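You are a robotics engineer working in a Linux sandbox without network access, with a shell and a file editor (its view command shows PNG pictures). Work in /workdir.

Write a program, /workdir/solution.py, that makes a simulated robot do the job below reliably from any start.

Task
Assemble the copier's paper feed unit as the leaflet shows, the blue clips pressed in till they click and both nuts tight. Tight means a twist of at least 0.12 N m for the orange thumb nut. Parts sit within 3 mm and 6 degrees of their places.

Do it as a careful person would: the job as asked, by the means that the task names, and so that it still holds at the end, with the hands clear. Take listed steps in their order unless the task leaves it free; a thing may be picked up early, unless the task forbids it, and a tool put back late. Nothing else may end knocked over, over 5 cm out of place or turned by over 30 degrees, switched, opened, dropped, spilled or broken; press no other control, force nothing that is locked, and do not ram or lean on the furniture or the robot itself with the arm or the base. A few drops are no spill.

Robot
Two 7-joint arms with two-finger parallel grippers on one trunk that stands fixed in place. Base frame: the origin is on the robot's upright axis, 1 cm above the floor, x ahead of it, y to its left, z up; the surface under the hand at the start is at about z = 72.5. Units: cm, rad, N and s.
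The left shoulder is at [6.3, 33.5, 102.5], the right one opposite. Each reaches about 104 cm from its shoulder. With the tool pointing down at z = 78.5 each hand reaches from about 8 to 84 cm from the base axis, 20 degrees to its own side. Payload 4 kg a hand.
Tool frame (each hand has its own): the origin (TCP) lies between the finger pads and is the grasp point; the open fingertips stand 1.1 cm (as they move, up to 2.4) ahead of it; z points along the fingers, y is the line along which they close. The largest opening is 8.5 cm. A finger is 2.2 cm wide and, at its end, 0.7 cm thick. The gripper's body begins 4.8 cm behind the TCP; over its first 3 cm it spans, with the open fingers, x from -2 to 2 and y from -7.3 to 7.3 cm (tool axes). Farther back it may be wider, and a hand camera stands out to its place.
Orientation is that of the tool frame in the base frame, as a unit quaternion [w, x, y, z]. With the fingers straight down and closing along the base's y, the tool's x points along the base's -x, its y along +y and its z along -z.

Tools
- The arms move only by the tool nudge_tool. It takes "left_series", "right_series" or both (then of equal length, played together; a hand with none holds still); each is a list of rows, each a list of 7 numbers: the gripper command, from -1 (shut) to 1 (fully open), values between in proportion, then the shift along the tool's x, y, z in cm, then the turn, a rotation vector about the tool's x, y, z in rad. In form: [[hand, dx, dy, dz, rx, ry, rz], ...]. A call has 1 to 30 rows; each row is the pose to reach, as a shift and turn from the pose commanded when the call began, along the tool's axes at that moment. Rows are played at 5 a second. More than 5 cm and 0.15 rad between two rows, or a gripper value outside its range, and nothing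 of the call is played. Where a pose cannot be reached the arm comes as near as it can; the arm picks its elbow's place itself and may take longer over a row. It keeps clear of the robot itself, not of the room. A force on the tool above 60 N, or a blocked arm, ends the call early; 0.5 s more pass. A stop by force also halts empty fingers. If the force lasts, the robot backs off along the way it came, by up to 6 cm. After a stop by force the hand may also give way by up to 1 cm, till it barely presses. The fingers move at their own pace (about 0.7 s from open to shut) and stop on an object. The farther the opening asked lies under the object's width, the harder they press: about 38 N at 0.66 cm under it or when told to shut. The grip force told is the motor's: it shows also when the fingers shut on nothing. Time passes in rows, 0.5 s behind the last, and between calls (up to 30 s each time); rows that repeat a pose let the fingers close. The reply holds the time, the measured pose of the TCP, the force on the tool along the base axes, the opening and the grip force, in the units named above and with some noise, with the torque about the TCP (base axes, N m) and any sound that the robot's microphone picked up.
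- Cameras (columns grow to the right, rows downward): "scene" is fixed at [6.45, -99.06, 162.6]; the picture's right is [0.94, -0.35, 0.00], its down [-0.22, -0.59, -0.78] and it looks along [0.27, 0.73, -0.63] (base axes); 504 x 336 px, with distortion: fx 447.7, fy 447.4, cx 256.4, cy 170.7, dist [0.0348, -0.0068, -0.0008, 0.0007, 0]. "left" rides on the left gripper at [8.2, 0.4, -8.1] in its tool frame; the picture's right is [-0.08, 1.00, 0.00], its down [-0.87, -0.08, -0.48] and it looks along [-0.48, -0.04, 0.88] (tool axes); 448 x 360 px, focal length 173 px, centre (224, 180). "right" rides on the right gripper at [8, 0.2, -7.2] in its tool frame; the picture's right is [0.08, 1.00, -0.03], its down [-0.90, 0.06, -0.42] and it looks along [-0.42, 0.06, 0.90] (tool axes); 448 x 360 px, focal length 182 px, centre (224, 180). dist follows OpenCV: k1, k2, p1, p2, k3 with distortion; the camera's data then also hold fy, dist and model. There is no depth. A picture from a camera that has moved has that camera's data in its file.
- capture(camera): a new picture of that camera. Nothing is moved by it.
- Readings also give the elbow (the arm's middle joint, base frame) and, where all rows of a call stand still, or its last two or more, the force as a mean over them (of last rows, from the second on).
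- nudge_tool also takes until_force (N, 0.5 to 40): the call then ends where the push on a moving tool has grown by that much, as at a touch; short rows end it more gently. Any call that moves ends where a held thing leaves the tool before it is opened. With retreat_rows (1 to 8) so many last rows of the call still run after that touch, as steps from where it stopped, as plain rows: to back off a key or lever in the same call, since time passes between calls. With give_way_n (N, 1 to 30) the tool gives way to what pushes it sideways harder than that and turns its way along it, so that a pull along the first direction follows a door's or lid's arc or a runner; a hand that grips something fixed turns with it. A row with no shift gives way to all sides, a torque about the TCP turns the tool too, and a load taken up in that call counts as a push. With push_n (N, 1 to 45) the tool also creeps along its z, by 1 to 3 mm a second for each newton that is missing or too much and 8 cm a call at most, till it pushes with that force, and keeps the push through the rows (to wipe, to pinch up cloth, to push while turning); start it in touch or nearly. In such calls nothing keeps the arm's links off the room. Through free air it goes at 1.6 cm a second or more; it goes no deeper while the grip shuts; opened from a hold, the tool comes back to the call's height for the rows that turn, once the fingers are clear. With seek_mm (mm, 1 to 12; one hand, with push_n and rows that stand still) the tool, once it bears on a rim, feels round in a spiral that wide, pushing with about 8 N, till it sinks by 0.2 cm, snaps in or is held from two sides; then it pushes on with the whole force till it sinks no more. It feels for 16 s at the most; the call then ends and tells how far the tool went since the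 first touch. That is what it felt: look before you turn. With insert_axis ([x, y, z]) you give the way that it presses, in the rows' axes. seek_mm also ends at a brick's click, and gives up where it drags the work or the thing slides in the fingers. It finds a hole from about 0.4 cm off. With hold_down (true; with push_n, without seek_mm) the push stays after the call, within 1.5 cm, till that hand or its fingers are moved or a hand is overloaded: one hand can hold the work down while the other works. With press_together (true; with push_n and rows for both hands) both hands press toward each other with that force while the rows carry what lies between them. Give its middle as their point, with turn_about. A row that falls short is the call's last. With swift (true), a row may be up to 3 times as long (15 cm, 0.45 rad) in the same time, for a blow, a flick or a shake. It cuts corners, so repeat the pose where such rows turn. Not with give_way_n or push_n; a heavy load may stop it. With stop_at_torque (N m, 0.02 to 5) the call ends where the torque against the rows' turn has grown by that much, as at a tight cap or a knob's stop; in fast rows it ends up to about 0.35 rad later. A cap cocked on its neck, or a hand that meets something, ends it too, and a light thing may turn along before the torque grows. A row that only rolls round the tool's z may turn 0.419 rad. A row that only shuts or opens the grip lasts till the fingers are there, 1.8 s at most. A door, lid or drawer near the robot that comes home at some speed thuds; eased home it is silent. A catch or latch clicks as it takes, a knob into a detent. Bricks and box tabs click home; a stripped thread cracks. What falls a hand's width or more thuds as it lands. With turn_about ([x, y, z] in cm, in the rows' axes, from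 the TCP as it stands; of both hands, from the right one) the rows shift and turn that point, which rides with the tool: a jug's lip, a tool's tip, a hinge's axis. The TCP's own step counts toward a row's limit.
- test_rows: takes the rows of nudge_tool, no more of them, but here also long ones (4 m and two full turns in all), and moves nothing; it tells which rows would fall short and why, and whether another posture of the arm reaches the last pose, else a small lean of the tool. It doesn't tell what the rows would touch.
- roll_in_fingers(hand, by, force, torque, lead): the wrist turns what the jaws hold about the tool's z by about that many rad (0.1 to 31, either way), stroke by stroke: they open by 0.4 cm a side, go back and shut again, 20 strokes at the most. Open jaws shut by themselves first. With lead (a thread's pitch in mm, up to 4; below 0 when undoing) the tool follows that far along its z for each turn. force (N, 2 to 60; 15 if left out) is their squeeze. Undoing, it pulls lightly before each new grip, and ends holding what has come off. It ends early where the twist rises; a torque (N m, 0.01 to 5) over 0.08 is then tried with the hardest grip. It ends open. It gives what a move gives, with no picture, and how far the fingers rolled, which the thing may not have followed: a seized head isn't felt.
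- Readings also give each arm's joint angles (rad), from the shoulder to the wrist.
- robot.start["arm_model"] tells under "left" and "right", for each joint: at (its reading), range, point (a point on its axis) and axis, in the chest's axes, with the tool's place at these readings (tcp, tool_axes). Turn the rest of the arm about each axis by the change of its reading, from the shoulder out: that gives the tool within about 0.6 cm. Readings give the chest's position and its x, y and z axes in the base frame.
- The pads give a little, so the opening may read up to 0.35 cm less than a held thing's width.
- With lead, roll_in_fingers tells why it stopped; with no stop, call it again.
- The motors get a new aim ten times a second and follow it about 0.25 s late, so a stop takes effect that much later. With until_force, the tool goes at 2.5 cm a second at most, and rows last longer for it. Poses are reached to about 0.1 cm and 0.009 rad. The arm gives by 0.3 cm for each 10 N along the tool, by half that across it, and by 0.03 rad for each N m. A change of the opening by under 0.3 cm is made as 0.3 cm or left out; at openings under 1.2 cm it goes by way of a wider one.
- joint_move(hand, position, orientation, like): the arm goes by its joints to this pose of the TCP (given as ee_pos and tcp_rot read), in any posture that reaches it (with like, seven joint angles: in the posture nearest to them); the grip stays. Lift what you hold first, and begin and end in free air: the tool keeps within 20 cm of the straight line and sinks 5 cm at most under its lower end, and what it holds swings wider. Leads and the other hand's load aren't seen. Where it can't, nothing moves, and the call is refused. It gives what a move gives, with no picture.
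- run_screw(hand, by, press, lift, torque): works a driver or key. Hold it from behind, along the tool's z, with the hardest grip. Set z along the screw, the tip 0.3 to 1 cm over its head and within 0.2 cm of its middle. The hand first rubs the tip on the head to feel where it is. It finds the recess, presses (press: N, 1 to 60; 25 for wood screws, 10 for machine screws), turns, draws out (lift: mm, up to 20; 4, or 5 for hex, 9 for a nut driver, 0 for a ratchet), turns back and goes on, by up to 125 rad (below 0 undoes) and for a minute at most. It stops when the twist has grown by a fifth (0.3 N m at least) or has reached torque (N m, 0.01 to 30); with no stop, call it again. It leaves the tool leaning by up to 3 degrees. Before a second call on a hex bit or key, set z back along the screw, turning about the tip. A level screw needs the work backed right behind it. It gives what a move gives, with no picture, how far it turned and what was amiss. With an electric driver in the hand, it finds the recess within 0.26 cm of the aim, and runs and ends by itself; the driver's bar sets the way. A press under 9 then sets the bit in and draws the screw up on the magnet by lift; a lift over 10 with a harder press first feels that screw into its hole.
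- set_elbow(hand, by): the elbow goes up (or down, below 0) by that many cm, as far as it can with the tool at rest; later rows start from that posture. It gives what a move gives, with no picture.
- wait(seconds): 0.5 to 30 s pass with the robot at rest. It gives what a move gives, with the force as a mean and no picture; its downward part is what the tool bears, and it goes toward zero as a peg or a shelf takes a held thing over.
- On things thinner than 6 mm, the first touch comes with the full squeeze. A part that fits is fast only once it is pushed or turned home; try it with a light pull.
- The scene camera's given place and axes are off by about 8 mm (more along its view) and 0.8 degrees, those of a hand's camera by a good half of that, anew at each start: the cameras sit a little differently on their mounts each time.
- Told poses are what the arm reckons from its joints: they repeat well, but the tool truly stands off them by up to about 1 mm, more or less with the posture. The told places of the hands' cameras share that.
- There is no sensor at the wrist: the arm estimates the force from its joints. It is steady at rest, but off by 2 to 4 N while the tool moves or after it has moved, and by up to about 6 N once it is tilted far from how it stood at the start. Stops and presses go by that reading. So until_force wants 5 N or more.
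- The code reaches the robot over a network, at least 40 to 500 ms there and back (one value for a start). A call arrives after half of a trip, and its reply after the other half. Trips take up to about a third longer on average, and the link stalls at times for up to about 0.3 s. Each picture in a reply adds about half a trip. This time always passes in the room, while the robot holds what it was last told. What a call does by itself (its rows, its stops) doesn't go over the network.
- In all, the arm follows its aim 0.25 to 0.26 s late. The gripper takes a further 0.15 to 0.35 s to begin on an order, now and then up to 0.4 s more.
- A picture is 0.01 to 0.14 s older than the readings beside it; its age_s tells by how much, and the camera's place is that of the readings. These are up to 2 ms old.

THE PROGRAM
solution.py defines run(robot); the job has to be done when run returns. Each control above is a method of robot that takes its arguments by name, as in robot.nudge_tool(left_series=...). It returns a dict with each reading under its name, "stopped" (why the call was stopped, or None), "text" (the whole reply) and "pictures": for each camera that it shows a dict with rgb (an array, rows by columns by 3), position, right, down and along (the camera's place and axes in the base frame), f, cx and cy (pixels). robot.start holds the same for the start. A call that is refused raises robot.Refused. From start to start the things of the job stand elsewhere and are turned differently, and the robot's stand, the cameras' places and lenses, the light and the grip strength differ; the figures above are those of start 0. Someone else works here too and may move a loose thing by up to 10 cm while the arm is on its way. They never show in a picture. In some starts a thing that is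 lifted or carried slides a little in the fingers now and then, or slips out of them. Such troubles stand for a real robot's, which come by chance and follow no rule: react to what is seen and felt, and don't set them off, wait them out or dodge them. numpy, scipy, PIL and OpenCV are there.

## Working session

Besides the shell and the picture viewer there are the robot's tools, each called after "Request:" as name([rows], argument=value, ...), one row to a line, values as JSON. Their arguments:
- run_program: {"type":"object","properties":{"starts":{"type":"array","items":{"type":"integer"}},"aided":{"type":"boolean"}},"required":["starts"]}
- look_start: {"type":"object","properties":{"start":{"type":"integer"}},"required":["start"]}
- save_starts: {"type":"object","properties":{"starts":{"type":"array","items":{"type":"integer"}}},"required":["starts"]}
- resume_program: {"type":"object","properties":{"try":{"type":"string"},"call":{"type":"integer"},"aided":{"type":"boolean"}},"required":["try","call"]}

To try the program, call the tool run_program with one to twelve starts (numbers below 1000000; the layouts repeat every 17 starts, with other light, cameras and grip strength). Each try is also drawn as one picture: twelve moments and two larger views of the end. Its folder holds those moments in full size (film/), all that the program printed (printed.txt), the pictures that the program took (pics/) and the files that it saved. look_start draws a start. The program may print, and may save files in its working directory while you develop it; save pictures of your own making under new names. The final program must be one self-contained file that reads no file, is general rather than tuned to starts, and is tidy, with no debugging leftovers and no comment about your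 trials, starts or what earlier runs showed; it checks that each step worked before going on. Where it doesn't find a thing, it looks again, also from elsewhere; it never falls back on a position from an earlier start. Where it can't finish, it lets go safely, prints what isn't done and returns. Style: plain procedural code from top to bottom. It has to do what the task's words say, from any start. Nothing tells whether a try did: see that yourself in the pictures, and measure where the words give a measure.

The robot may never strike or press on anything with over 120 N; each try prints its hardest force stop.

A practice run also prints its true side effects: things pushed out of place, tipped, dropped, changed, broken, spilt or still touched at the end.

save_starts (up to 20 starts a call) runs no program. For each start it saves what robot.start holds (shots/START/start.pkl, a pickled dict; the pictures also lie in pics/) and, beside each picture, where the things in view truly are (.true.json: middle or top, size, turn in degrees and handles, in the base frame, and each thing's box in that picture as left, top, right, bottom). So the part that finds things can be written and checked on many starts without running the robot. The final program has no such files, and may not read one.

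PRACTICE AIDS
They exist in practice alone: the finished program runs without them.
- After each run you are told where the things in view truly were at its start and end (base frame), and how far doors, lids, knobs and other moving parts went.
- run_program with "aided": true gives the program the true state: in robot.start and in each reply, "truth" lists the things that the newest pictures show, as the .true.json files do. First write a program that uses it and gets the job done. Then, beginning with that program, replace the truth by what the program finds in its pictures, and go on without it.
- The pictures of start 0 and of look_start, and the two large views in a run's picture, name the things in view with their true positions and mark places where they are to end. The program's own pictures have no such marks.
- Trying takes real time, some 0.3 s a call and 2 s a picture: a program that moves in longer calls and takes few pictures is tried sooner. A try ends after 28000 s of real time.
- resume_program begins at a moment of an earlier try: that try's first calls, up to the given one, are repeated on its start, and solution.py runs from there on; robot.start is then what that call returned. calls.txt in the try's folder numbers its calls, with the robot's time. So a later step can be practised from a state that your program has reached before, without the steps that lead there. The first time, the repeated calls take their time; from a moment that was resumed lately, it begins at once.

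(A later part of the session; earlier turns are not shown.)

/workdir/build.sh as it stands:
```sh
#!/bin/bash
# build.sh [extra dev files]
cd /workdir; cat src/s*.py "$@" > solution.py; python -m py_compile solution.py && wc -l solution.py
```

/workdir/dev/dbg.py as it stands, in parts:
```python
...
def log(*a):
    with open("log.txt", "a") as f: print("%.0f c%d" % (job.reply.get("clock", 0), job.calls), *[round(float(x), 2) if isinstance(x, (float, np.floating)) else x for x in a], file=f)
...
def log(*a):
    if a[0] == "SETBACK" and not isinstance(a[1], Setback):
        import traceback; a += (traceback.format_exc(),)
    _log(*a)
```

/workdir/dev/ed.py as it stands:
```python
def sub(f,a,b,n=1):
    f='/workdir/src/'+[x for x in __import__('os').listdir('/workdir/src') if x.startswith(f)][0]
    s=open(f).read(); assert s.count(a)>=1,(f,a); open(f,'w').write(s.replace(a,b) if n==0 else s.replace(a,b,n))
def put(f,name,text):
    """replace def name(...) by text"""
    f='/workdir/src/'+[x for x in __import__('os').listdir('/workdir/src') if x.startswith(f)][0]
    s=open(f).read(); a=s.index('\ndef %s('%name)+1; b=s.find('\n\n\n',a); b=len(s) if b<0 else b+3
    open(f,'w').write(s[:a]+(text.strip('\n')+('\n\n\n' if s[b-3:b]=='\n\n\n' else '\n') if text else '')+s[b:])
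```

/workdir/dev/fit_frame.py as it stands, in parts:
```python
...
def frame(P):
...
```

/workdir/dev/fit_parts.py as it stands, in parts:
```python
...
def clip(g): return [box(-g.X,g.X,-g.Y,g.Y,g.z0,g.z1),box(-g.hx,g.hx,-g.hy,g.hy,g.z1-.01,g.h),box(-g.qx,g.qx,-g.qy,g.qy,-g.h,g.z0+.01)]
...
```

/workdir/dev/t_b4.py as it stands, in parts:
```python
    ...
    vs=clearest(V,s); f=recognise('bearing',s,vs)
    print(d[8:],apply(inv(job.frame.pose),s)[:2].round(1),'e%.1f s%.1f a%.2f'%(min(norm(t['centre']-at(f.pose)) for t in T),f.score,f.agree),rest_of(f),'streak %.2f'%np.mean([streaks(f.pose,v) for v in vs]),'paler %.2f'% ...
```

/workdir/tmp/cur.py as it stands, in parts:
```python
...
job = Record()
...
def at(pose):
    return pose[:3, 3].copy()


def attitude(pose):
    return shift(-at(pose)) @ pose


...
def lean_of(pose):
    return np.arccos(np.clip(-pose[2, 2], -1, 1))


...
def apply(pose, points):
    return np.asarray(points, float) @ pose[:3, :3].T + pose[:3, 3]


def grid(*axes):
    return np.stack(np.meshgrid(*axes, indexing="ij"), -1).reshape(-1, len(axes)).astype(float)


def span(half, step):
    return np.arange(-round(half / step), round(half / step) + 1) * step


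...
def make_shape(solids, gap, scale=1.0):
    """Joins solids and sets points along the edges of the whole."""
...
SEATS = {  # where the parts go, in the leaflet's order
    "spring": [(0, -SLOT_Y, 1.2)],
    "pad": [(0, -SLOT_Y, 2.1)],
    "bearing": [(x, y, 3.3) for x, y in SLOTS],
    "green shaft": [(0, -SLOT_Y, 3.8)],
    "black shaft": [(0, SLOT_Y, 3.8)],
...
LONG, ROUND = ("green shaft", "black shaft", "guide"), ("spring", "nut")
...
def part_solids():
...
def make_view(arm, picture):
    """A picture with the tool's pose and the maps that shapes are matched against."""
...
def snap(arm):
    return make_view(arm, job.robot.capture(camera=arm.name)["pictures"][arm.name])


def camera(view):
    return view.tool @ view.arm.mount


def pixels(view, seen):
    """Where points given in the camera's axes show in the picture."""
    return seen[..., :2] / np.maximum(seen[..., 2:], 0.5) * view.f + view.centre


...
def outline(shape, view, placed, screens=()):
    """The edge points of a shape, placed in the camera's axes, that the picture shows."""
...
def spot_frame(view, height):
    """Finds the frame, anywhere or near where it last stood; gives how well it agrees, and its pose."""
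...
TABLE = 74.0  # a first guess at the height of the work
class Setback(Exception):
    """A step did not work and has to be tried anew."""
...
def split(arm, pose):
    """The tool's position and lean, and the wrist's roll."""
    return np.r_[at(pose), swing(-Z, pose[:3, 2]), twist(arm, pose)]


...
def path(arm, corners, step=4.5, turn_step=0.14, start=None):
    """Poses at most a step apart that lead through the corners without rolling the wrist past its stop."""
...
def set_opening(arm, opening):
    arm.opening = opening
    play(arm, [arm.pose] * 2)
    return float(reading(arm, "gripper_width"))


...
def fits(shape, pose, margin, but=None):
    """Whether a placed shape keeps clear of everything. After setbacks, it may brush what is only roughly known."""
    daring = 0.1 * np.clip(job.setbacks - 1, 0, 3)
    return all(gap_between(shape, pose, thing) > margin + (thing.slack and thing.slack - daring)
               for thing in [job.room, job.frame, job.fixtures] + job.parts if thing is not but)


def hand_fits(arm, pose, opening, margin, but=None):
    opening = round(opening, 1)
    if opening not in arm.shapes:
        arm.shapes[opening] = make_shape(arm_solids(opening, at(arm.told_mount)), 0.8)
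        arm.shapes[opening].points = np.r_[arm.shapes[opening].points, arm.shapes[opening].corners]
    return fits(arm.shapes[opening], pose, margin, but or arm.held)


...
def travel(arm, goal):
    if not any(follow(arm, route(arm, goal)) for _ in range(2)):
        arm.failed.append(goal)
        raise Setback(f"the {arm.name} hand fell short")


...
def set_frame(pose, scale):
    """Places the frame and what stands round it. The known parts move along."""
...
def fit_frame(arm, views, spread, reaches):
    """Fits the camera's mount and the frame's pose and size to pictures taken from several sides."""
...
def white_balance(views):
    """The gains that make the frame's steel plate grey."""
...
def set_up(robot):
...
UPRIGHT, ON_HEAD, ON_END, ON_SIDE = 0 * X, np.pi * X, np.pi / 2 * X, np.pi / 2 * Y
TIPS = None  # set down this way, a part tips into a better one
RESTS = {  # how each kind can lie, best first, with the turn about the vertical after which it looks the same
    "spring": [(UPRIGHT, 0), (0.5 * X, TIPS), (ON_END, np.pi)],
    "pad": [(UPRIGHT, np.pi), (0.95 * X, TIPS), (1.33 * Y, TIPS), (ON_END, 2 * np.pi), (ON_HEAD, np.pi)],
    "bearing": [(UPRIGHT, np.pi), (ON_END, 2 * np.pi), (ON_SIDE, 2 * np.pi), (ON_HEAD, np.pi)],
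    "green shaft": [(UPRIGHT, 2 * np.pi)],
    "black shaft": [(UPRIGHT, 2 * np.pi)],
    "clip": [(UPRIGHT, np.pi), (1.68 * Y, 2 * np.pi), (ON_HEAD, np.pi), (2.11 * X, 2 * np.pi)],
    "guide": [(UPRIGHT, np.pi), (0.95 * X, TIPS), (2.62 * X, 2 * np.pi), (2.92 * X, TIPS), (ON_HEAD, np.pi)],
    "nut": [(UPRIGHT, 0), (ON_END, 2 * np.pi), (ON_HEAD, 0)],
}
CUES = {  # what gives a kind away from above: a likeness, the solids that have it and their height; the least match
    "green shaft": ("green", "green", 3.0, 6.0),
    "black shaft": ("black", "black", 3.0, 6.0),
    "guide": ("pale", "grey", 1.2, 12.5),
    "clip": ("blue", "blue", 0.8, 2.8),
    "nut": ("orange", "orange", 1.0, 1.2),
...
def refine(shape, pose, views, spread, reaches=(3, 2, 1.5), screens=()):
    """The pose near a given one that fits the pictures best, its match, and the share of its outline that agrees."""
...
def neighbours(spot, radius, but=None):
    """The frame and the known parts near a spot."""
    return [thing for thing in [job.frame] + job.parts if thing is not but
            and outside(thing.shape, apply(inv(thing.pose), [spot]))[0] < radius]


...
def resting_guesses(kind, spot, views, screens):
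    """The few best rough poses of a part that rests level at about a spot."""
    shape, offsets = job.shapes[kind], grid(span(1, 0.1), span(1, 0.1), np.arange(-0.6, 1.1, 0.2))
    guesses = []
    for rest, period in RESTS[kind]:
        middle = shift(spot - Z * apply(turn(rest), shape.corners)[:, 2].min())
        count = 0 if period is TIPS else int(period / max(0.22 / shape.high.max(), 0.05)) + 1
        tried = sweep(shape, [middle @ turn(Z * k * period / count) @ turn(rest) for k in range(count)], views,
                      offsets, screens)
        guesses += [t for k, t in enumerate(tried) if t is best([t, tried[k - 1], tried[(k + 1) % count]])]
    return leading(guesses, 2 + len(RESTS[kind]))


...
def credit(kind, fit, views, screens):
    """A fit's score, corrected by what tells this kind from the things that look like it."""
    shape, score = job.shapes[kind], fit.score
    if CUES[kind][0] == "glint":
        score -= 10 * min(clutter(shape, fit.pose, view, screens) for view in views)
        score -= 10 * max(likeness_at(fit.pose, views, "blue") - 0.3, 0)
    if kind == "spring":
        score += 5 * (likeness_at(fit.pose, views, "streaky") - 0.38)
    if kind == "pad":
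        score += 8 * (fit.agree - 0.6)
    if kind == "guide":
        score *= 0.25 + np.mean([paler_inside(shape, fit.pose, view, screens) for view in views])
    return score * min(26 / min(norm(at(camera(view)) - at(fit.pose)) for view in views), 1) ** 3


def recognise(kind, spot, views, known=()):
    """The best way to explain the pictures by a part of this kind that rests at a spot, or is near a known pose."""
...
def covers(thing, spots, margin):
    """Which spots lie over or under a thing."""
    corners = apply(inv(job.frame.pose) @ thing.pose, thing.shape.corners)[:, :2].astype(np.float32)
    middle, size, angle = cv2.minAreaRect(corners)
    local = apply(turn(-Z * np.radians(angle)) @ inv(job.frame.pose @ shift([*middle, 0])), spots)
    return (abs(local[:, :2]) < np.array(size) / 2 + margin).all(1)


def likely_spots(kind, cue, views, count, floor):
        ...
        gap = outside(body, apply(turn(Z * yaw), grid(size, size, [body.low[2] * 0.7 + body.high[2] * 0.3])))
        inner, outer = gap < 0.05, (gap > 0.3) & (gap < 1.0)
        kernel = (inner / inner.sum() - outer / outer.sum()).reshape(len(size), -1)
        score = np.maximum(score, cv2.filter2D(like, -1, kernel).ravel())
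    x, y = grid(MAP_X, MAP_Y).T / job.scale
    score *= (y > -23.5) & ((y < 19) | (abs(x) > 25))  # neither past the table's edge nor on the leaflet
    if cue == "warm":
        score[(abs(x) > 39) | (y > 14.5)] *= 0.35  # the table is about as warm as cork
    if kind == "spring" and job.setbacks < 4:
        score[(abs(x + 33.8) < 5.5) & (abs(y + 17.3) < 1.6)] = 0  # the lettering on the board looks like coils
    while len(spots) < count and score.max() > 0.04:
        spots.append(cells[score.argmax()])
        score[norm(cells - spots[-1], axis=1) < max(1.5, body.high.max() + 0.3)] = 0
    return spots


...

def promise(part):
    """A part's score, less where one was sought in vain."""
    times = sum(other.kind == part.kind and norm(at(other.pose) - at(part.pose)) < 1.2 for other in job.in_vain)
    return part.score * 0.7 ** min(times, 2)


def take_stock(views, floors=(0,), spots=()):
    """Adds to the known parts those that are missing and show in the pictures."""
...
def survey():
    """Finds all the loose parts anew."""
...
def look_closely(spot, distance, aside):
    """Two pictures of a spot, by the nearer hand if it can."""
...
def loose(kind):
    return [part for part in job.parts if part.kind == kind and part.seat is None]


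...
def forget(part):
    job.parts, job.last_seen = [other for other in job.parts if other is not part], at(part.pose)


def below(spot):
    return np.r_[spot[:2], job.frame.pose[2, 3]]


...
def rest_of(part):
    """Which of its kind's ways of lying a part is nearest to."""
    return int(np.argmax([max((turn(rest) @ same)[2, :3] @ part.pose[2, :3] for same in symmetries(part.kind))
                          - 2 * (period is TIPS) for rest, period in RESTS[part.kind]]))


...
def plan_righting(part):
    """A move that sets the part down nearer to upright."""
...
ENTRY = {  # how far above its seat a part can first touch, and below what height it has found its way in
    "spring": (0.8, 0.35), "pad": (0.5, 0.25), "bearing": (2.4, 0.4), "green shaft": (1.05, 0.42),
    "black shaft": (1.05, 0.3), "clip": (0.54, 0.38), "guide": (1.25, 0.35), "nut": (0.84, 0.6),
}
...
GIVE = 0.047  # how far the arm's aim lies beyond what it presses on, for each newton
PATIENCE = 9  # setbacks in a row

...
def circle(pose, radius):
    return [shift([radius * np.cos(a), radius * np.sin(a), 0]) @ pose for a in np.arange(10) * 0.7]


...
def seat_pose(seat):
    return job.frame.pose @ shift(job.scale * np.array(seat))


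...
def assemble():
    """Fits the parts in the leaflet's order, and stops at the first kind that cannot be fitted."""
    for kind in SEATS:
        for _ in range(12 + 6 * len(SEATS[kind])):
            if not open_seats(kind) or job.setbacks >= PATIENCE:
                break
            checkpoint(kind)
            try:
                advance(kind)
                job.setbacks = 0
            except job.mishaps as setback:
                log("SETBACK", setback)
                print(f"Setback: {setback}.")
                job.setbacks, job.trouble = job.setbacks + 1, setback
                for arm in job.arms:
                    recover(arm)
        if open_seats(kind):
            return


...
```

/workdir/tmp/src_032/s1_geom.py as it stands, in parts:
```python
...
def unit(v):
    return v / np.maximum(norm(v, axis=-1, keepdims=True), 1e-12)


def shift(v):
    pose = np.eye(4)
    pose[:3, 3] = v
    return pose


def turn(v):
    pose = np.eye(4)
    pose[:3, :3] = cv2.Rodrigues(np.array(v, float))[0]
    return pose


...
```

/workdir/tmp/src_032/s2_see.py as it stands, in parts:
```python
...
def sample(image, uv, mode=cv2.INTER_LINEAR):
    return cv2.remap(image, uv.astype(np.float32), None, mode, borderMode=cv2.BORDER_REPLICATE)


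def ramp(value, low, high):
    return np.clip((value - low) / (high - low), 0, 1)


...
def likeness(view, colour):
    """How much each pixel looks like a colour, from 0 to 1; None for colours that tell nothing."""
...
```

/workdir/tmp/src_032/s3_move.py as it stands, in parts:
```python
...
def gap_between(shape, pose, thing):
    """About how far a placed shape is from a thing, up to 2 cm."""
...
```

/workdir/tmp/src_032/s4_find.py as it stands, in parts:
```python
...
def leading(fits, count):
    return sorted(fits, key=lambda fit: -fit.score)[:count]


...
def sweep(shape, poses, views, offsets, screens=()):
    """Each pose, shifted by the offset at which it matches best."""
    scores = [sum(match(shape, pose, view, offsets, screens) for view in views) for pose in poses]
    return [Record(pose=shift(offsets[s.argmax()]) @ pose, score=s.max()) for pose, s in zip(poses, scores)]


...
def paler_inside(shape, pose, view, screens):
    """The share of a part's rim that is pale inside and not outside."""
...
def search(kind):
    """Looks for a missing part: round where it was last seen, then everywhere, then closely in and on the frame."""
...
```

View /workdir/tmp/a.png

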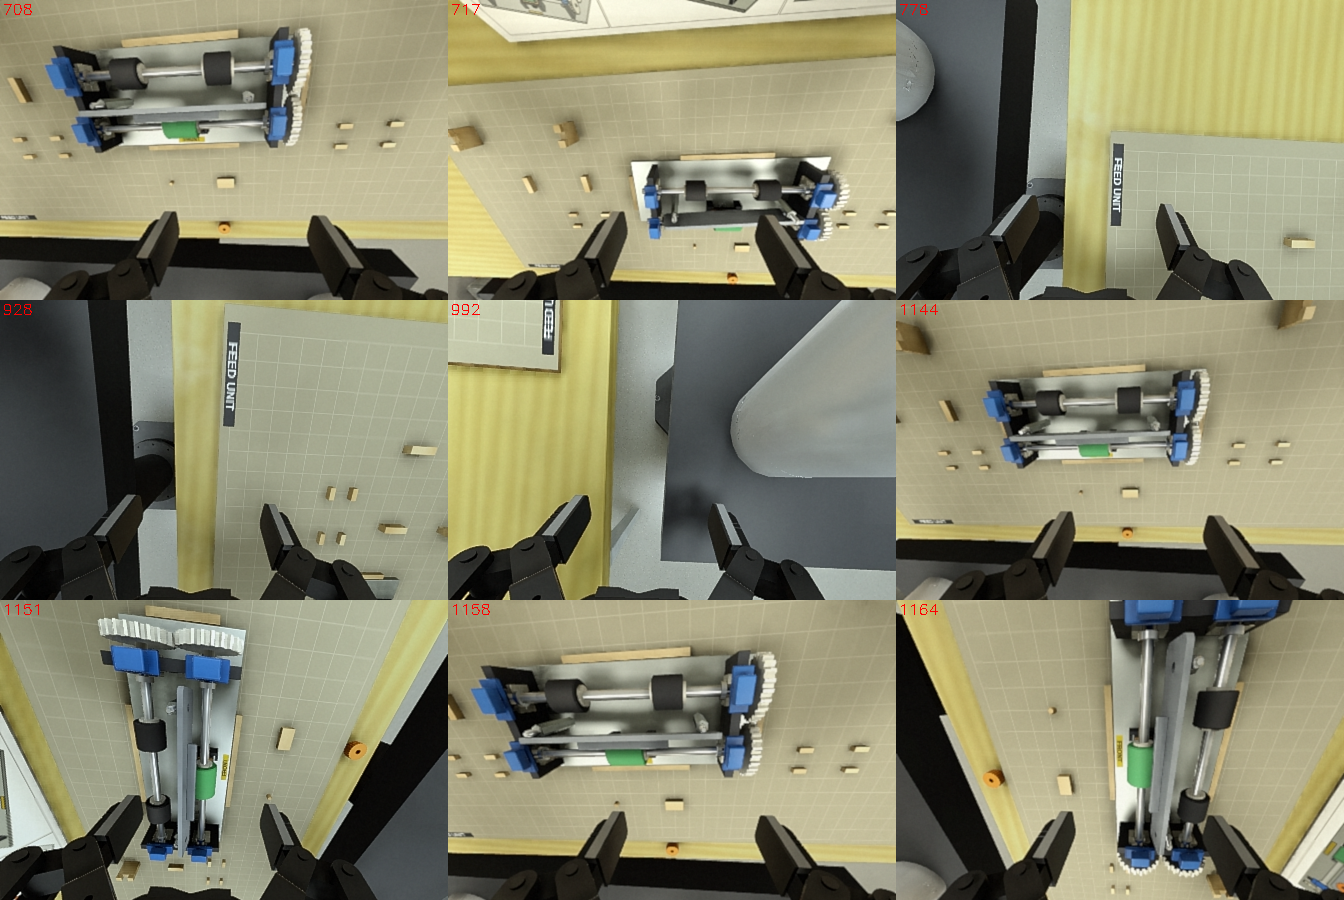

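Request:
save_starts(starts=[324])

```text
shots/324: start.pkl, pics/000_scene.true.json, pics/000_right.true.json, pics/000_left.true.json
```

```bash
cd /workdir && cat dev/x8.py dev/ed.py && cat dev/rep.sh
```

```text
# drop injection
_series, _follow = series, follow
job.drop = None
_rng = None; _dropped = []
def follow(arm, corners):
    global _rng
    _rng = _rng or np.random.default_rng(int(abs(job.frame.pose[0, 3]) * 1e4))
    if arm.held and _dropped.count(arm.held.kind) < (1 + (len(SEATS[arm.held.kind]) > 2)) and _rng.random() < (0.5 if arm.held.kind in LONG + ("spring", "pad") else 0.25) and norm(at(corners[-1]) - at(arm.pose)) > 5:
        n = min(len(path(arm, corners)), 21)
        job.drop = int(_rng.integers(0, max(n - 3, 1)))
        _dropped.append(arm.held.kind); log("INJECT", arm.held.kind, job.drop, n)
    return _follow(arm, corners)
def series(arm, poses):
    s = _series(arm, poses)
    if job.drop is not None:
        rows = s[arm.name + "_series"]
        rows += [list(rows[-1]) for _ in range(6)]
        for r in rows[job.drop:job.drop + 4]: r[0] = (arm.width + 1.2) / 4.25 - 1
        job.drop = None
    return s
_advance = advance
def advance(kind):
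    if kind == ["guide", "clip", "", "", "black shaft", ""][int(abs(job.frame.pose[0, 3]) * 1e3) % 6] and not hasattr(job, "refound"):
        job.refound, job.frame_known = True, False; log("INJECT refind")
    _advance(kind)
def sub(f,a,b,n=1):
    f='/workdir/src/'+[x for x in __import__('os').listdir('/workdir/src') if x.startswith(f)][0]
    s=open(f).read(); assert s.count(a)>=1,(f,a); open(f,'w').write(s.replace(a,b) if n==0 else s.replace(a,b,n))
def put(f,name,text):
    """replace def name(...) by text"""
    f='/workdir/src/'+[x for x in __import__('os').listdir('/workdir/src') if x.startswith(f)][0]
    s=open(f).read(); a=s.index('\ndef %s('%name)+1; b=s.find('\n\n\n',a); b=len(s) if b<0 else b+3
    open(f,'w').write(s[:a]+(text.strip('\n')+('\n\n\n' if s[b-3:b]=='\n\n\n' else '\n') if text else '')+s[b:])
#!/bin/bash
# rep.sh RUN : short report
cd /workdir/runs
for d in $1_start*; do
  echo "$d: $(tail -1 $d/log.txt | cut -c1-60) moves $(grep -c 'plan move' $d/log.txt) minElbow $(grep -o ' E [0-9]*' $d/moves.txt | sort -k2n | head -1) $(grep -o 'hardest press[^,}]*' $d/moves.txt | tail -1) rings $(grep -c ' ring ' $d/log.txt) slid $(grep -c SLID $d/log.txt)"
  grep -h -E "INJECT|SETBACK|contorted| now " $d/log.txt | cut -c1-110 | head -${2:-8} | sed 's/^/    /'
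  echo "    rolls $(grep ' roll ' $d/log.txt | awk '{printf "%s%s ", $4, (/rose/?"!":(/too hard/?"h":(/None None/?"":"?")))}')"
done
```

```bash
cd /workdir/dev && cat > e_.py <<'E'
from ed import *
sub('s4','''    "guide": [(UPRIGHT, np.pi), (0.95 * X, TIPS), (2.62 * X, 2 * np.pi), (2.92 * X, TIPS), (ON_HEAD, np.pi)],
''','''    "guide": [(UPRIGHT, np.pi), (0.95 * X, TIPS), (ON_END, 2 * np.pi), (2.62 * X, 2 * np.pi), (2.92 * X, TIPS),
              (ON_HEAD, np.pi)],
''')
E
python e_.py; cd ..; cat src/s*.py > tmp/cur.py; cat > dev/replay.py <<'E'
"""rebuilds the program's state from the pictures of a final-build run (needs shots/START)"""
import sys, glob, json, pickle, os, time, numpy as np, cv2
sys.path.insert(0,'/workdir/tmp')
import cur
from cur import *
np.set_printoptions(precision=2,suppress=True)
cur.log=lambda *a: None; cur.truly=lambda p:''; job.count=0
def load(run,s,done):
    global D
    D=f'/workdir/runs/{run}_start{s}/pics/'; st=pickle.load(open(f'/workdir/shots/{s}/start.pkl','rb'))
    set_up(Record(start=st,Refused=KeyError,capture=lambda camera: st,test_rows=lambda **k:{'text':''}))
    ns=sorted(int(os.path.basename(f).split('_')[0]) for f in glob.glob(D+'*t.json'))[5:24]
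    set_frame(spot_frame(snap(job.arms[0]),TABLE)[1],job.scale); m=[0.2,0.2,0.3]+[0.015]*3
    vs=[view(n) for n in ns]; r=[v for v in vs if v.arm.name=='right'][:7]; l=[v for v in vs if v.arm.name=='left'][:6]
    for arm,v,sp in ((job.arms[0],r,m+[1,1,1,.05,.04]),(job.arms[1],l,m+[.1,.1,.1,.005,.001])):
        for k in range(len(v)): fit_frame(arm,v[:k+1],sp,[10,8,6,4,3,2])
        arm.balance=white_balance(v); print(arm.name,fit_frame(arm,v,sp,[2,1.5,1.5]))
    job.shapes={k:make_shape(so,0.25 if k in LONG else 0.14,job.scale) for k,so in part_solids().items()}
    job.parts=[Record(kind=k,shape=job.shapes[k],pose=seat_pose(se),seat=se,slack=0.25*('shaft' in k),score=9,agree=1) for k in list(SEATS)[:done] for se in SEATS[k]]
def view(n):
    f=glob.glob(D+'%03d_*t.json'%n)[0]; p=json.load(open(f)); p['rgb']=cv2.imread(f[:-4]+'png')[...,::-1]
    return make_view(job.arms['left' in f[-12:]],p)
def tell(p):
    q=inv(job.frame.pose)@p.pose
    return f"{at(q)} x{q[:3,0]} z{q[:3,2]} score {p.score:.1f} agree {p.agree:.2f} rest {rest_of(p)}"
def draw(v,p,k=3,half=12):
    e=outline(p.shape,v,inv(camera(v))@p.pose,neighbours(at(p.pose),4,p)); c=pixels(v,apply(inv(camera(v)),at(p.pose)))
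    im=cv2.warpAffine(np.clip(v.image[...,::-1],0,255).astype(np.uint8),np.array([[k,0,330-k*c[0]],[0,k,130-k*c[1]]]),(660,260),flags=cv2.INTER_CUBIC)
    for u in (e.uv-c)*k+[330,130]: cv2.circle(im,tuple(u.round().astype(int).tolist()),1,(0,0,255),-1)
    return im
E
cat > dev/t324.py <<'E'
from replay import *
load('033',324,6); rows=[]
for ns in ((708,711),(1144,1147),(1158,1161)):
    vs=[view(n) for n in ns]
    for h in (0,3,4.5):
        p=recognise('guide',apply(job.frame.pose,[0,-1,h]),vs); print(ns,h,tell(p),'raw %.1f'%refine(p.shape,p.pose,vs,[1e-3]*6,screens=neighbours(at(p.pose),4)).score)
        if h==3: rows.append(np.hstack([draw(v,p) for v in vs]))
cv2.imwrite('/workdir/tmp/a.png',np.vstack(rows))
vs=[view(n) for n in (1119,1122,1125,1128,1131,1134,1137,1140)]; t=time.time(); job.setbacks=1; cur.log=print
for k in list(CUES):
    if k!='guide': del CUES[k]
take_stock(vs,(0.6,2.2,3.8,5.4),apply(job.frame.pose,grid(span(6,2),span(6,2),[3,4.5,6]))); print([tell(p) for p in loose('guide')],time.time()-t)
E
cd dev && timeout 570 python t324.py
```

```text
(no output)
```

View /workdir/tmp/a.png

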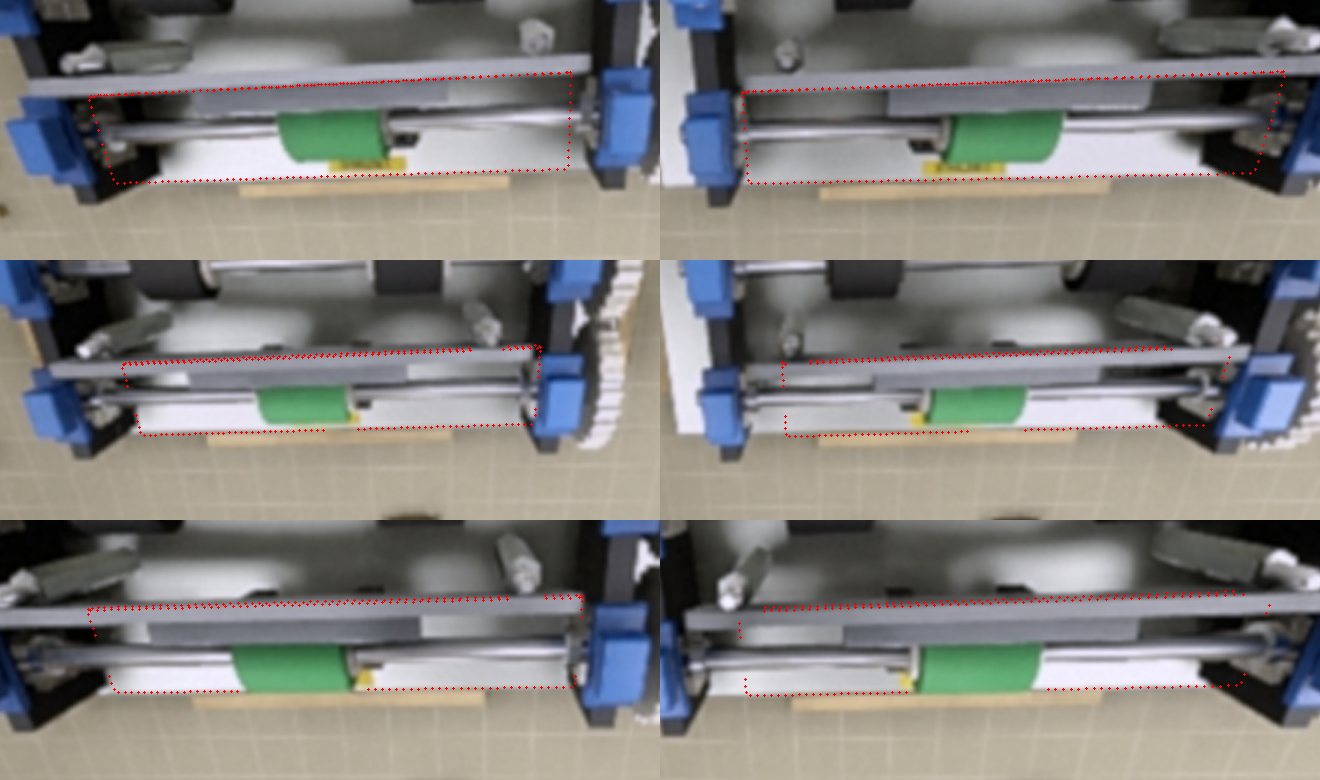

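```bash
cd /workdir; python - <<'E'
import glob,re
for f in sorted(glob.glob('runs/0[123]*_*/log.txt')):
    L=open(f).read().splitlines()
    for i,l in enumerate(L):
        m=re.search(r'SETBACK the (.*) slipped',l)
        if m and not any('INJECT' in x for x in L[max(i-3,0):i]):
            k=m.group(1); pat=re.compile(r'inspect '+k+r' \d+ \(?(\[[^\]]*\])')
            b=[pat.search(x).group(1) for x in L[:i] if pat.search(x)][-1:]; a=[pat.search(x).group(1) for x in L[i:] if pat.search(x)][:1]
            print(f[5:-8],k,b,'->',a,'| before:',L[i-1].split()[2])
E
```

```text
012_start0 nut ['[-5.64, -9.35, 0.79]'] -> ['[-5.27, -9.71, 0.77]'] | before: grip
013_start0 spring ['[-5.33, -8.96, 0.53]'] -> [] | before: grip
014_start0 bearing ['[-21.1, -3.05, 0.85]'] -> ['[0.14, -16.71, 0.84]'] | before: grip
014_start0 clip ['[10.91, -11.02, 0.98]'] -> ['[11.43, -10.42, 0.88]'] | before: grip
014_start8 black shaft ['[25.67, 9.04, 2.71]'] -> ['[23.14, 5.03, 1.63]'] | before: grip
015_start1 black shaft ['[25.58, 8.96, 2.63]'] -> ['[24.04, 9.04, 3.73]'] | before: grip
015_start1 black shaft ['[24.04, 9.04, 3.73]'] -> ['[24.65, 6.93, 2.13]'] | before: grip
015_start1001 green shaft ['[-25.28, 9.23, 2.71]'] -> ['[-13.95, 2.67, 1.5]'] | before: grip
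017_start14 nut ['[17.65, -2.07, 0.73]'] -> ['[1.3, -8.83, 0.76]'] | before: grip
017_start9 guide ['[-23.76, 1.56, 1.46]'] -> ['[-6.71, 8.66, 0.56]'] | before: grip
018_start0 green shaft ['[-26.06, 9.1, 2.73]'] -> ['[-26.2, 9.15, 2.73]'] | before: grip
018_start0 nut ['[-5.45, 7.66, 0.73]'] -> ['[-5.38, 7.63, 0.69]'] | before: grip
018_start1 bearing ['[10.48, -13.53, 0.84]'] -> ['[5.83, 11.3, 0.82]'] | before: grip
023_start7 clip ['[-8.96, -11.97, 0.67]'] -> ['[-28.43, 16.95, 0.15]'] | before: grip
024_start105 clip ['[-9.0, -13.94, 1.26]'] -> ['[16.81, -13.07, 0.89]'] | before: grip
024_start108 clip ['[-11.34, -10.93, 1.09]'] -> ['[1.06, -10.22, 1.0]'] | before: grip
024_start114 pad ['[2.48, -7.42, 0.28]'] -> ['[2.06, -7.42, 0.24]'] | before: grip
025_start103 spring ['[-14.21, -14.87, 0.63]'] -> ['[-12.87, -13.61, 0.63]'] | before: grip
025_start106 pad ['[3.34, -7.41, 0.28]'] -> ['[3.32, -7.34, 0.28]'] | before: grip
025_start106 pad ['[3.32, -7.34, 0.28]'] -> ['[3.41, -7.36, 0.28]'] | before: grip
025_start116 black shaft ['[26.67, 9.05, 2.63]'] -> ['[26.59, 9.15, 2.81]'] | before: grip
025_start116 clip ['[11.24, -10.99, 0.66]'] -> ['[3.19, 8.63, 0.66]'] | before: grip
026_start103 pad ['[3.42, -7.56, 0.29]'] -> ['[4.46, -9.08, 1.19]'] | before: grip
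026_start117 clip ['[-8.92, 11.02, 0.65]'] -> ['[29.21, -17.19, 0.65]'] | before: grip
026_start117 clip ['[29.21, -17.19, 0.65]'] -> ['[21.02, -0.8, 0.66]'] | before: grip
027_start207 spring ['[9.7, -10.19, 0.6]'] -> ['[8.21, -9.91, 0.6]'] | before: grip
027_start209 guide ['[-22.56, -0.49, 0.78]'] -> ['[-22.51, -0.42, 0.81]'] | before: grip
027_start211 pad ['[3.84, -10.25, 0.9]'] -> ['[3.83, -10.21, 0.94]'] | before: grip
027_start211 bearing ['[34.07, 1.26, 0.84]'] -> ['[-23.52, -18.95, 0.28]'] | before: grip
027_start211 clip ['[-11.04, -9.98, 0.62]'] -> ['[-28.42, 17.27, 0.07]'] | before: grip
028_start212 bearing ['[-12.14, -18.83, 0.29]'] -> ['[-4.37, -19.24, 0.18]'] | before: grip
028_start212 clip ['[-10.28, -15.97, 0.64]'] -> ['[8.37, 10.76, 0.64]'] | before: grip
028_start213 clip ['[1.27, 11.02, 0.62]'] -> ['[12.95, -13.54, 0.62]'] | before: grip
028_start216 clip ['[-17.92, -11.97, 0.64]'] -> ['[19.98, -14.83, 0.64]'] | before: grip
031_start311 black shaft ['[25.75, 9.15, 2.71]'] -> ['[16.63, 9.98, 3.31]'] | before: grip
```

```bash
cd /workdir/dev && cat > t324.py <<'E'
from replay import *
load('033',324,6); rows=[]; shape=job.shapes['guide']
true=job.frame.pose@shift([0,-1.05,4.7])@turn(X*1.65); scr=neighbours(at(true),4)
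allv=[view(n) for n in (708,714,1125,1140,1151,1158,1164)]
f=refine(shape,true,allv,[.3]*6,(4,3,2,2,1.5),scr); true=f.pose; T=Record(kind='guide',shape=shape,**vars(f)); print('true',tell(T))
def plain(pose,v):
    b=np.log(v.image[...,2]+10); m=likeness(v,'pale')*ramp(cv2.morphologyEx(b,cv2.MORPH_GRADIENT,np.ones((3,3))),0.25,0.12)
    facing=unit(at(camera(v))-at(pose))@pose[:3,2]
    pts=apply(pose,grid(span(7.5,0.5),[-0.9,0.9],[-0.36+0.2*np.sign(facing)]))
    return round(float(facing),2),round(float(sample(m,pixels(v,apply(inv(camera(v)),pts))[None]).mean()),2)
for ns in ((708,711,714),(1144,1147),(1158,1161),(1119,1134,1125)):
    vs=[view(n) for n in ns]; t=time.time()
    p=recognise('guide',apply(job.frame.pose,[0,-1,3]),vs); print(ns,tell(p),'%.1fs'%(time.time()-t))
    for name,pose in (('fit',p.pose),('true',true)):
        r=refine(shape,pose,vs,[1e-2]*6,screens=scr); print('   ',name,'raw %.1f agree %.2f'%(r.score,r.agree),'paler %.2f'%np.mean([paler_inside(shape,pose,v,scr) for v in vs]),[plain(pose,v) for v in vs])
cv2.imwrite('/workdir/tmp/a.png',np.vstack([np.hstack([draw(allv[i],T),draw(Record(**{**vars(allv[i]),'image':255*likeness(allv[i],'pale')[...,None].repeat(3,2)}),T)]) for i in (0,2)]))
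E
timeout 500 python -u t324.py
```

```text
right [0.98 0.92 0.96 0.92 0.94 0.9  0.98]
left [0.99 0.98 0.98 0.96 1.   1.  ]
true [-0.02 -1.02  4.91] x[ 1.   -0.   -0.01] z[-0.   -1.   -0.06] score 11.2 agree 0.50 rest 2
(708, 711, 714) [-0.02 -0.23  4.77] x[-1.    0.01  0.08] z[ 0.    1.   -0.09] score 11.1 agree 0.76 rest 2 3.8s
    fit raw 20.4 agree 0.76 paler 0.29 [(-0.03, 0.01), (-0.02, 0.11), (0.52, 0.31)]
    true raw 12.5 agree 0.53 paler 0.22 [(-0.16, 0.68), (-0.17, 0.62), (-0.66, 0.24)]
(1144, 1147) [ 0.75 -2.22  3.19] x[-1.   -0.01  0.  ] z[-0.  0. -1.] score 14.1 agree 0.62 rest 5 2.6s
    fit raw 20.2 agree 0.62 paler 0.44 [(-0.95, 0.77), (-0.92, 0.61)]
    true raw 15.2 agree 0.60 paler 0.07 [(-0.29, 0.48), (-0.3, 0.55)]
(1158, 1161) [ 0.69 -2.47  2.93] x[-1.  0.  0.] z[ 0. -0.  1.] score 14.8 agree 0.66 rest 0 2.7s
    fit raw 18.6 agree 0.64 paler 0.53 [(0.92, 0.56), (0.91, 0.54)]
    true raw 10.6 agree 0.64 paler 0.05 [(-0.3, 0.61), (-0.32, 0.58)]
(1119, 1134, 1125) [-0.12 -1.3   5.18] x[-1.  0.  0.] z[0. 1. 0.] score 6.5 agree 0.53 rest 2 4.1s
    fit raw 17.5 agree 0.54 paler 0.12 [(0.15, 0.36), (0.16, 0.41), (0.49, 0.23)]
    true raw 12.2 agree 0.54 paler 0.21 [(-0.19, 0.62), (-0.21, 0.6), (-0.53, 0.22)]
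```

View /workdir/tmp/a.png

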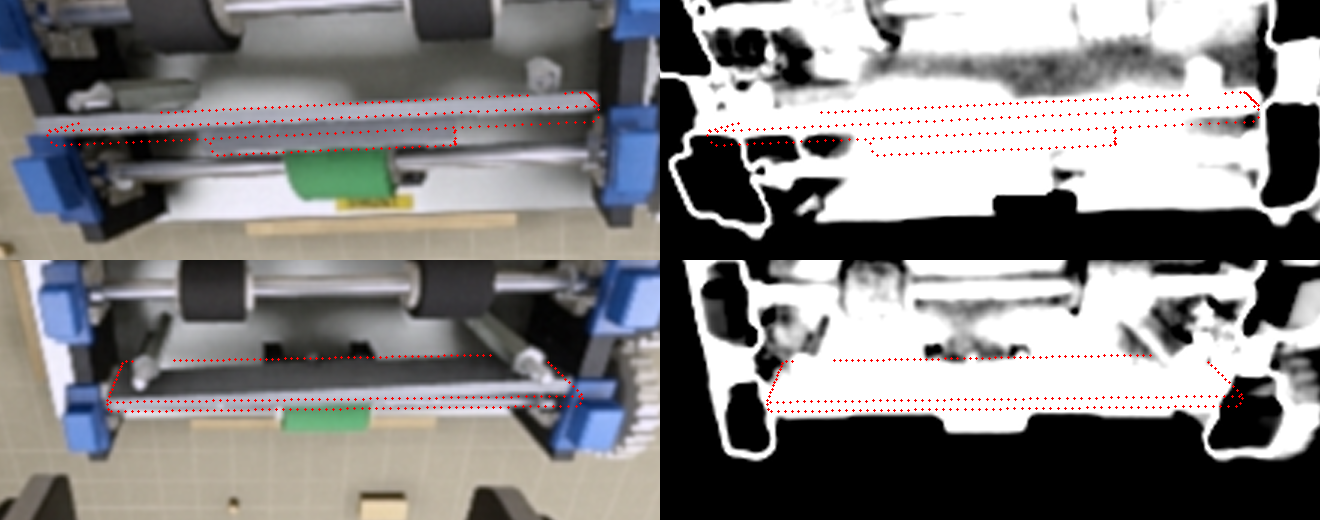

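```bash
cd /workdir/dev && cat > t324.py <<'E'
from replay import *
load('033',324,6); shape=job.shapes['guide']; scr=[job.frame]+job.parts
def depth(pose): return min(gap_between(shape,pose,t) for t in scr)
rows=[]
for ns in ((708,711,714,717),(1158,1161,1151,1164),(1119,1134,1125,1140),(1144,1147)):
    vs=[view(n) for n in ns]; t=time.time()
    gs=[g for y in span(3,1) for z in (4,5,6,7) for g in sweep(shape,[job.frame.pose@shift([0,y,z])@turn(X*r) for r in np.arange(0,6.28,0.2)],vs,grid(span(1,.1),span(.5,.1),span(.5,.1)),scr)]
    gs=leading(gs,400); free=[g for g in gs if depth(g.pose)>-0.18]
    print(ns,'%.0fs'%(time.time()-t),len(free))
    for name,c in (('any',gs[:4]),('free',free[:6])):
        fs=leading([refine(shape,g.pose,vs,[.3]*6,(3,2,2,1.5),scr) for g in c],2)
        for f in fs: P=Record(kind='guide',shape=shape,**vars(f)); print('  ',name,tell(P),'depth %.2f'%depth(f.pose))
    rows.append(draw(vs[0],Record(kind='guide',shape=shape,**vars(fs[0]))))
cv2.imwrite('/workdir/tmp/a.png',np.vstack([np.hstack(rows[:2]),np.hstack(rows[2:])]))
E
timeout 550 python -u t324.py
```

```text
right [0.98 0.92 0.96 0.92 0.94 0.9  0.98]
left [0.99 0.98 0.98 0.96 1.   1.  ]
(708, 711, 714, 717) 13s 140
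   any [ 0.02 -0.97  4.89] x[ 1.   -0.01 -0.09] z[-0.   -0.99  0.11] score 25.2 agree 0.82 rest 2 depth -0.06
   any [ 0.02 -0.97  4.89] x[ 1.   -0.01 -0.09] z[-0.   -0.99  0.11] score 25.2 agree 0.83 rest 2 depth -0.06
   free [ 0.02 -0.97  4.89] x[ 1.   -0.01 -0.09] z[-0.   -0.99  0.11] score 25.2 agree 0.82 rest 2 depth -0.06
   free [ 0.02 -0.97  4.89] x[ 1.   -0.01 -0.09] z[-0.   -0.99  0.11] score 25.2 agree 0.83 rest 2 depth -0.06
(1158, 1161, 1151, 1164) 14s 142
   any [-0.   -1.07  5.03] x[ 1.   -0.   -0.01] z[-0.   -0.97  0.25] score 20.0 agree 0.65 rest 2 depth -0.21
   any [-0.01 -1.04  5.02] x[ 1. -0. -0.] z[-0.   -0.97  0.24] score 18.7 agree 0.65 rest 2 depth -0.17
   free [-0.07 -0.95  4.97] x[ 1.   -0.01 -0.01] z[-0.   -0.99  0.16] score 19.6 agree 0.72 rest 2 depth -0.11
   free [-0.01 -1.04  5.02] x[ 1. -0. -0.] z[-0.   -0.97  0.24] score 18.7 agree 0.65 rest 2 depth -0.17
(1119, 1134, 1125, 1140) 13s 161
   any [-0.07 -0.89  5.04] x[ 1.   -0.01 -0.09] z[-0.   -0.99  0.12] score 25.5 agree 0.82 rest 2 depth -0.12
   any [-0.11 -0.9   5.03] x[ 1.   -0.01 -0.09] z[-0.   -0.99  0.12] score 24.8 agree 0.83 rest 2 depth -0.13
   free [-0.07 -0.89  5.04] x[ 1.   -0.01 -0.09] z[-0.   -0.99  0.12] score 25.5 agree 0.82 rest 2 depth -0.12
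   free [-0.11 -0.9   5.03] x[ 1.   -0.01 -0.09] z[-0.   -0.99  0.12] score 24.8 agree 0.83 rest 2 depth -0.13
(1144, 1147) 7s 177
   any [-0.04 -1.08  4.98] x[ 1.   -0.01 -0.07] z[ 0.01 -0.97  0.23] score 27.7 agree 0.86 rest 2 depth -0.19
   any [ 0.15 -2.38  3.28] x[1.   0.03 0.08] z[-0.08 -0.02  1.  ] score 21.0 agree 0.67 rest 0 depth -1.04
   free [ 0.02 -1.01  5.3 ] x[ 1.    0.   -0.02] z[ 0.01 -0.97  0.23] score 27.4 agree 0.86 rest 2 depth -0.09
   free [ 0.02 -1.01  5.3 ] x[ 1.    0.   -0.02] z[ 0.01 -0.97  0.23] score 27.3 agree 0.86 rest 2 depth -0.09
```

```bash
cd /workdir/dev && cat > e_.py <<'E'
from ed import *
sub('s4','''    return leading(guesses, 2 + len(RESTS[kind]))
''','''    if kind == "guide" and covers(job.frame, [spot], 0)[0]:  # between the shafts it may stand at any angle
        rolled = [shift(spot + Z) @ attitude(job.frame.pose) @ turn(X * roll) for roll in span(3, 0.2)]
        guesses += leading(sweep(shape, rolled, views, offsets, screens), 3)
    return leading(guesses, 2 + len(RESTS[kind]))
''')
sub('s4','''    if kind == "guide":
        score *= 0.25''','''    if kind == "guide" and covers(job.frame, [at(fit.pose)], 0)[0]:  # the frame's steel is as pale as the guide
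        score *= ramp(fit.agree, 0.45, 0.85) * all(gap_between(shape, fit.pose, thing) > -0.4 for thing in screens)
    elif kind == "guide":
        score *= 0.25''')
put('s4','promise','''
def promise(part):
    """A part's score, less where one was sought in vain."""
    near = 5 if part.kind in LONG else 1.2
    times = sum(other.kind == part.kind and norm(at(other.pose) - at(part.pose)) < near for other in job.in_vain)
    return part.score * 0.7 ** min(times, 2)
''')
put('s4','search','''
def search_frame(kind):
    """Looks closely for a part that has fallen into the frame or onto it."""
    views = [view for spot in apply(job.frame.pose, grid([-7, 7], [-5, 2], [2])) for view in look_closely(spot, 21, 0.2)]
    spots = {"glint": grid(span(12, 2), span(6, 2), [0.3]), "pale": grid(span(4, 2), span(4, 2), [3, 4.5, 6])}
    take_stock(views, (0.6, 2.2, 3.8, 5.4), apply(job.frame.pose, spots.get(CUES[kind][0], np.zeros((0, 3)))))


def search(kind):
    """Looks for a missing part round where it was last seen, then everywhere. Now and then the frame comes first."""
    frame_first = job.setbacks % 3 == 2
    if job.setbacks < 3:
        take_stock([view for ahead in (-6, 6) for view in look_closely(below(job.last_seen) + X * ahead, 23, 0.25)])
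    if not loose(kind) and frame_first:
        search_frame(kind)
    if not loose(kind):
        survey()
    if not loose(kind) and not frame_first:
        search_frame(kind)
    if not loose(kind):
        raise Setback(f"no {kind} is to be seen")
''')
sub('s4','''    views = [view for spot in apply(job.frame.pose, grid([-7, 7], [-5, 2], [2])) for view in look_closely(spot, 21, 0.2)]
''','''    corners = apply(job.frame.pose, grid([-7, 7], [-5, 2], [2]))
    views = [view for corner in corners for view in look_closely(corner, 21, 0.2)]
''')
sub('s6','PATIENCE = 9 ','PATIENCE = 12 ')
sub('s6','range(12 + 6 * len(SEATS[kind]))','range(18 + 6 * len(SEATS[kind]))')
E
python e_.py; cd ..; tail -c 120 src/s4*.py | cat -A | tail -4; cat src/s*.py > tmp/cur.py; cat > dev/t324.py <<'E'
from replay import *
load('033',324,6); job.setbacks=1
for k in list(CUES):
    if k!='guide': del CUES[k]
cur.log=print
for name,ns,a in (('near',(708,711,714,717),()),('survey',(721,724,727,730,733,736,739,742,745,750,753,756,759,762,765,768,771,774),()),
   ('frame',(1119,1122,1125,1128,1131,1134,1137,1140),((0.6,2.2,3.8,5.4),apply(job.frame.pose,grid(span(4,2),span(4,2),[3,4.5,6]))))):
    job.parts=[p for p in job.parts if p.seat]; t=time.time()
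    take_stock([view(n) for n in ns],*a); print(name,[tell(p) for p in loose('guide')],'%.0fs'%(time.time()-t))
p=loose('guide')[0]; forget(p); q=recognise('guide',below(at(p.pose)),[view(1144),view(1147)],[p.pose]); print('inspect',tell(q)); job.parts.append(q)
cur.make_room=lambda a:None; cur.reachable=lambda *a:True
pl=plan_righting(q); print(pl.arm.name,pl.width,at(inv(job.frame.pose)@q.pose@pl.grip),lean_of(q.pose@pl.grip),lean_of(pl.target@pl.grip),pl.target[2,2])
E
cd dev; timeout 575 python -u t324.py
```

```text
    if not loose(kind):$
        raise Setback(f"no {kind} is to be seen")$
$
$
right [0.98 0.92 0.96 0.92 0.94 0.9  0.98]
left [0.99 0.98 0.98 0.96 1.   1.  ]
stock guide [6.2, 5.9, 2.6] 1
near [] 4s
stock guide [19.2, 10.1, 7.4] 0
survey ['[-37.11 -22.71   0.57] x[1.   0.   0.01] z[ 0.   -0.99 -0.14] score 19.2 agree 0.62 rest 2'] 6s
stock guide [25.8, 25.8, 16.5, 13.8, 13.8, 13.7] 0
frame ['[-0.01 -0.9   5.03] x[ 1.   -0.01 -0.09] z[-0.   -0.99  0.12] score 25.8 agree 0.86 rest 2'] 332s
inspect [-0.02 -1.07  5.05] x[ 0.99 -0.02 -0.12] z[ 0.01 -0.97  0.23] score 27.5 agree 0.85 rest 2
left 0.5054212805649557 [ 0.13 -0.26  8.24] 0.08502514458142392 0.4865195980359515 0.5816830894638836
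```

```bash
cd /workdir/dev && cat > e_.py <<'E'
from ed import *
sub('s4','''TIPS = None  # set down this way, a part tips into a better one
''','''TIPS = "tips"  # set down this way, a part tips into a better one
WEDGED = "wedged"  # a part stands this way only between other things
''')
sub('s4','''(0.95 * X, TIPS), (ON_END, 2 * np.pi), (2.62 * X, 2 * np.pi), (2.92 * X, TIPS),''','''(0.95 * X, TIPS), (ON_END, WEDGED), (2.62 * X, 2 * np.pi), (2.92 * X, TIPS),''')
sub('s4','count = 0 if period is TIPS else','count = 0 if period in (TIPS, WEDGED) else')
sub('s4','''    if kind == "spring" and job.setbacks < 4:''','''    if kind == "guide":
        score[y < -19] = 0  # the floor shows as a grey strip past the table's edge
    if kind == "spring" and job.setbacks < 4:''')
E
python e_.py; cd ..; cat src/s*.py > tmp/cur.py; cat > dev/x10.py <<'E'

# drops over the frame
DROPS = {"guide": 4}
_open_seats, _fit_part = open_seats, fit_part
def open_seats(kind):
    return [] if kind == "nut" and "nut" not in DROPS else _open_seats(kind)
def fit_part(plan):
    arm, kind = plan.arm, plan.part.kind
    if DROPS.get(kind):
        DROPS[kind] -= 1
        rng = np.random.default_rng(int(abs(job.frame.pose[0, 3]) * 1e4) + job.calls)
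        off = np.array([rng.normal() * 0.5, rng.uniform(-2.2, 2.2), ENTRY[kind][0] + 1.5])
        goal = shift(job.frame.pose[:3, :3] @ off) @ plan.target @ inv(arm.in_hand)
        while not (hand_fits(arm, goal, arm.width + 1.2, 0.5) and fits(arm.held.shape, goal @ arm.in_hand, 0.5, arm.held)): goal = shift(Z * 0.5) @ goal
        travel(arm, goal); log("INJECT", kind, off); job.setbacks = 0; job.in_vain = []
        set_opening(arm, arm.width + 1.2); set_opening(arm, arm.width + 1.2); set_opening(arm, 0)
    _fit_part(plan)
E
cat > dev/t324b.py <<'E'
from replay import *
load('033',324,6); job.setbacks=5
for k in list(CUES):
    if k!='guide': del CUES[k]
cur.log=print
al=sorted(int(os.path.basename(f).split('_')[0]) for f in glob.glob('/workdir/runs/033_start324/pics/*t.json'))
for a,b in ((721,774),(806,859),(871,924),(935,988),(999,1052)):
    job.parts=[p for p in job.parts if p.seat]; take_stock([view(n) for n in al if a<=n<=b]); print([tell(p) for p in loose('guide')])
E
(cd dev; timeout 300 python -u t324b.py); ./build.sh dev/dbg.py dev/x10.py
```

```text
right [0.98 0.92 0.96 0.92 0.94 0.9  0.98]
left [0.99 0.98 0.98 0.96 1.   1.  ]
stock guide [3.7, 3.7, 1.0] 1
[]
stock guide [5.1, 2.9, 2.8] 1
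[]
stock guide [4.7, 4.3, 3.3] 1
[]
stock guide [3.8, 2.8, 1.1] 1
[]
stock guide [3.7, 3.0, 1.5] 1
[]
1792 solution.py
```

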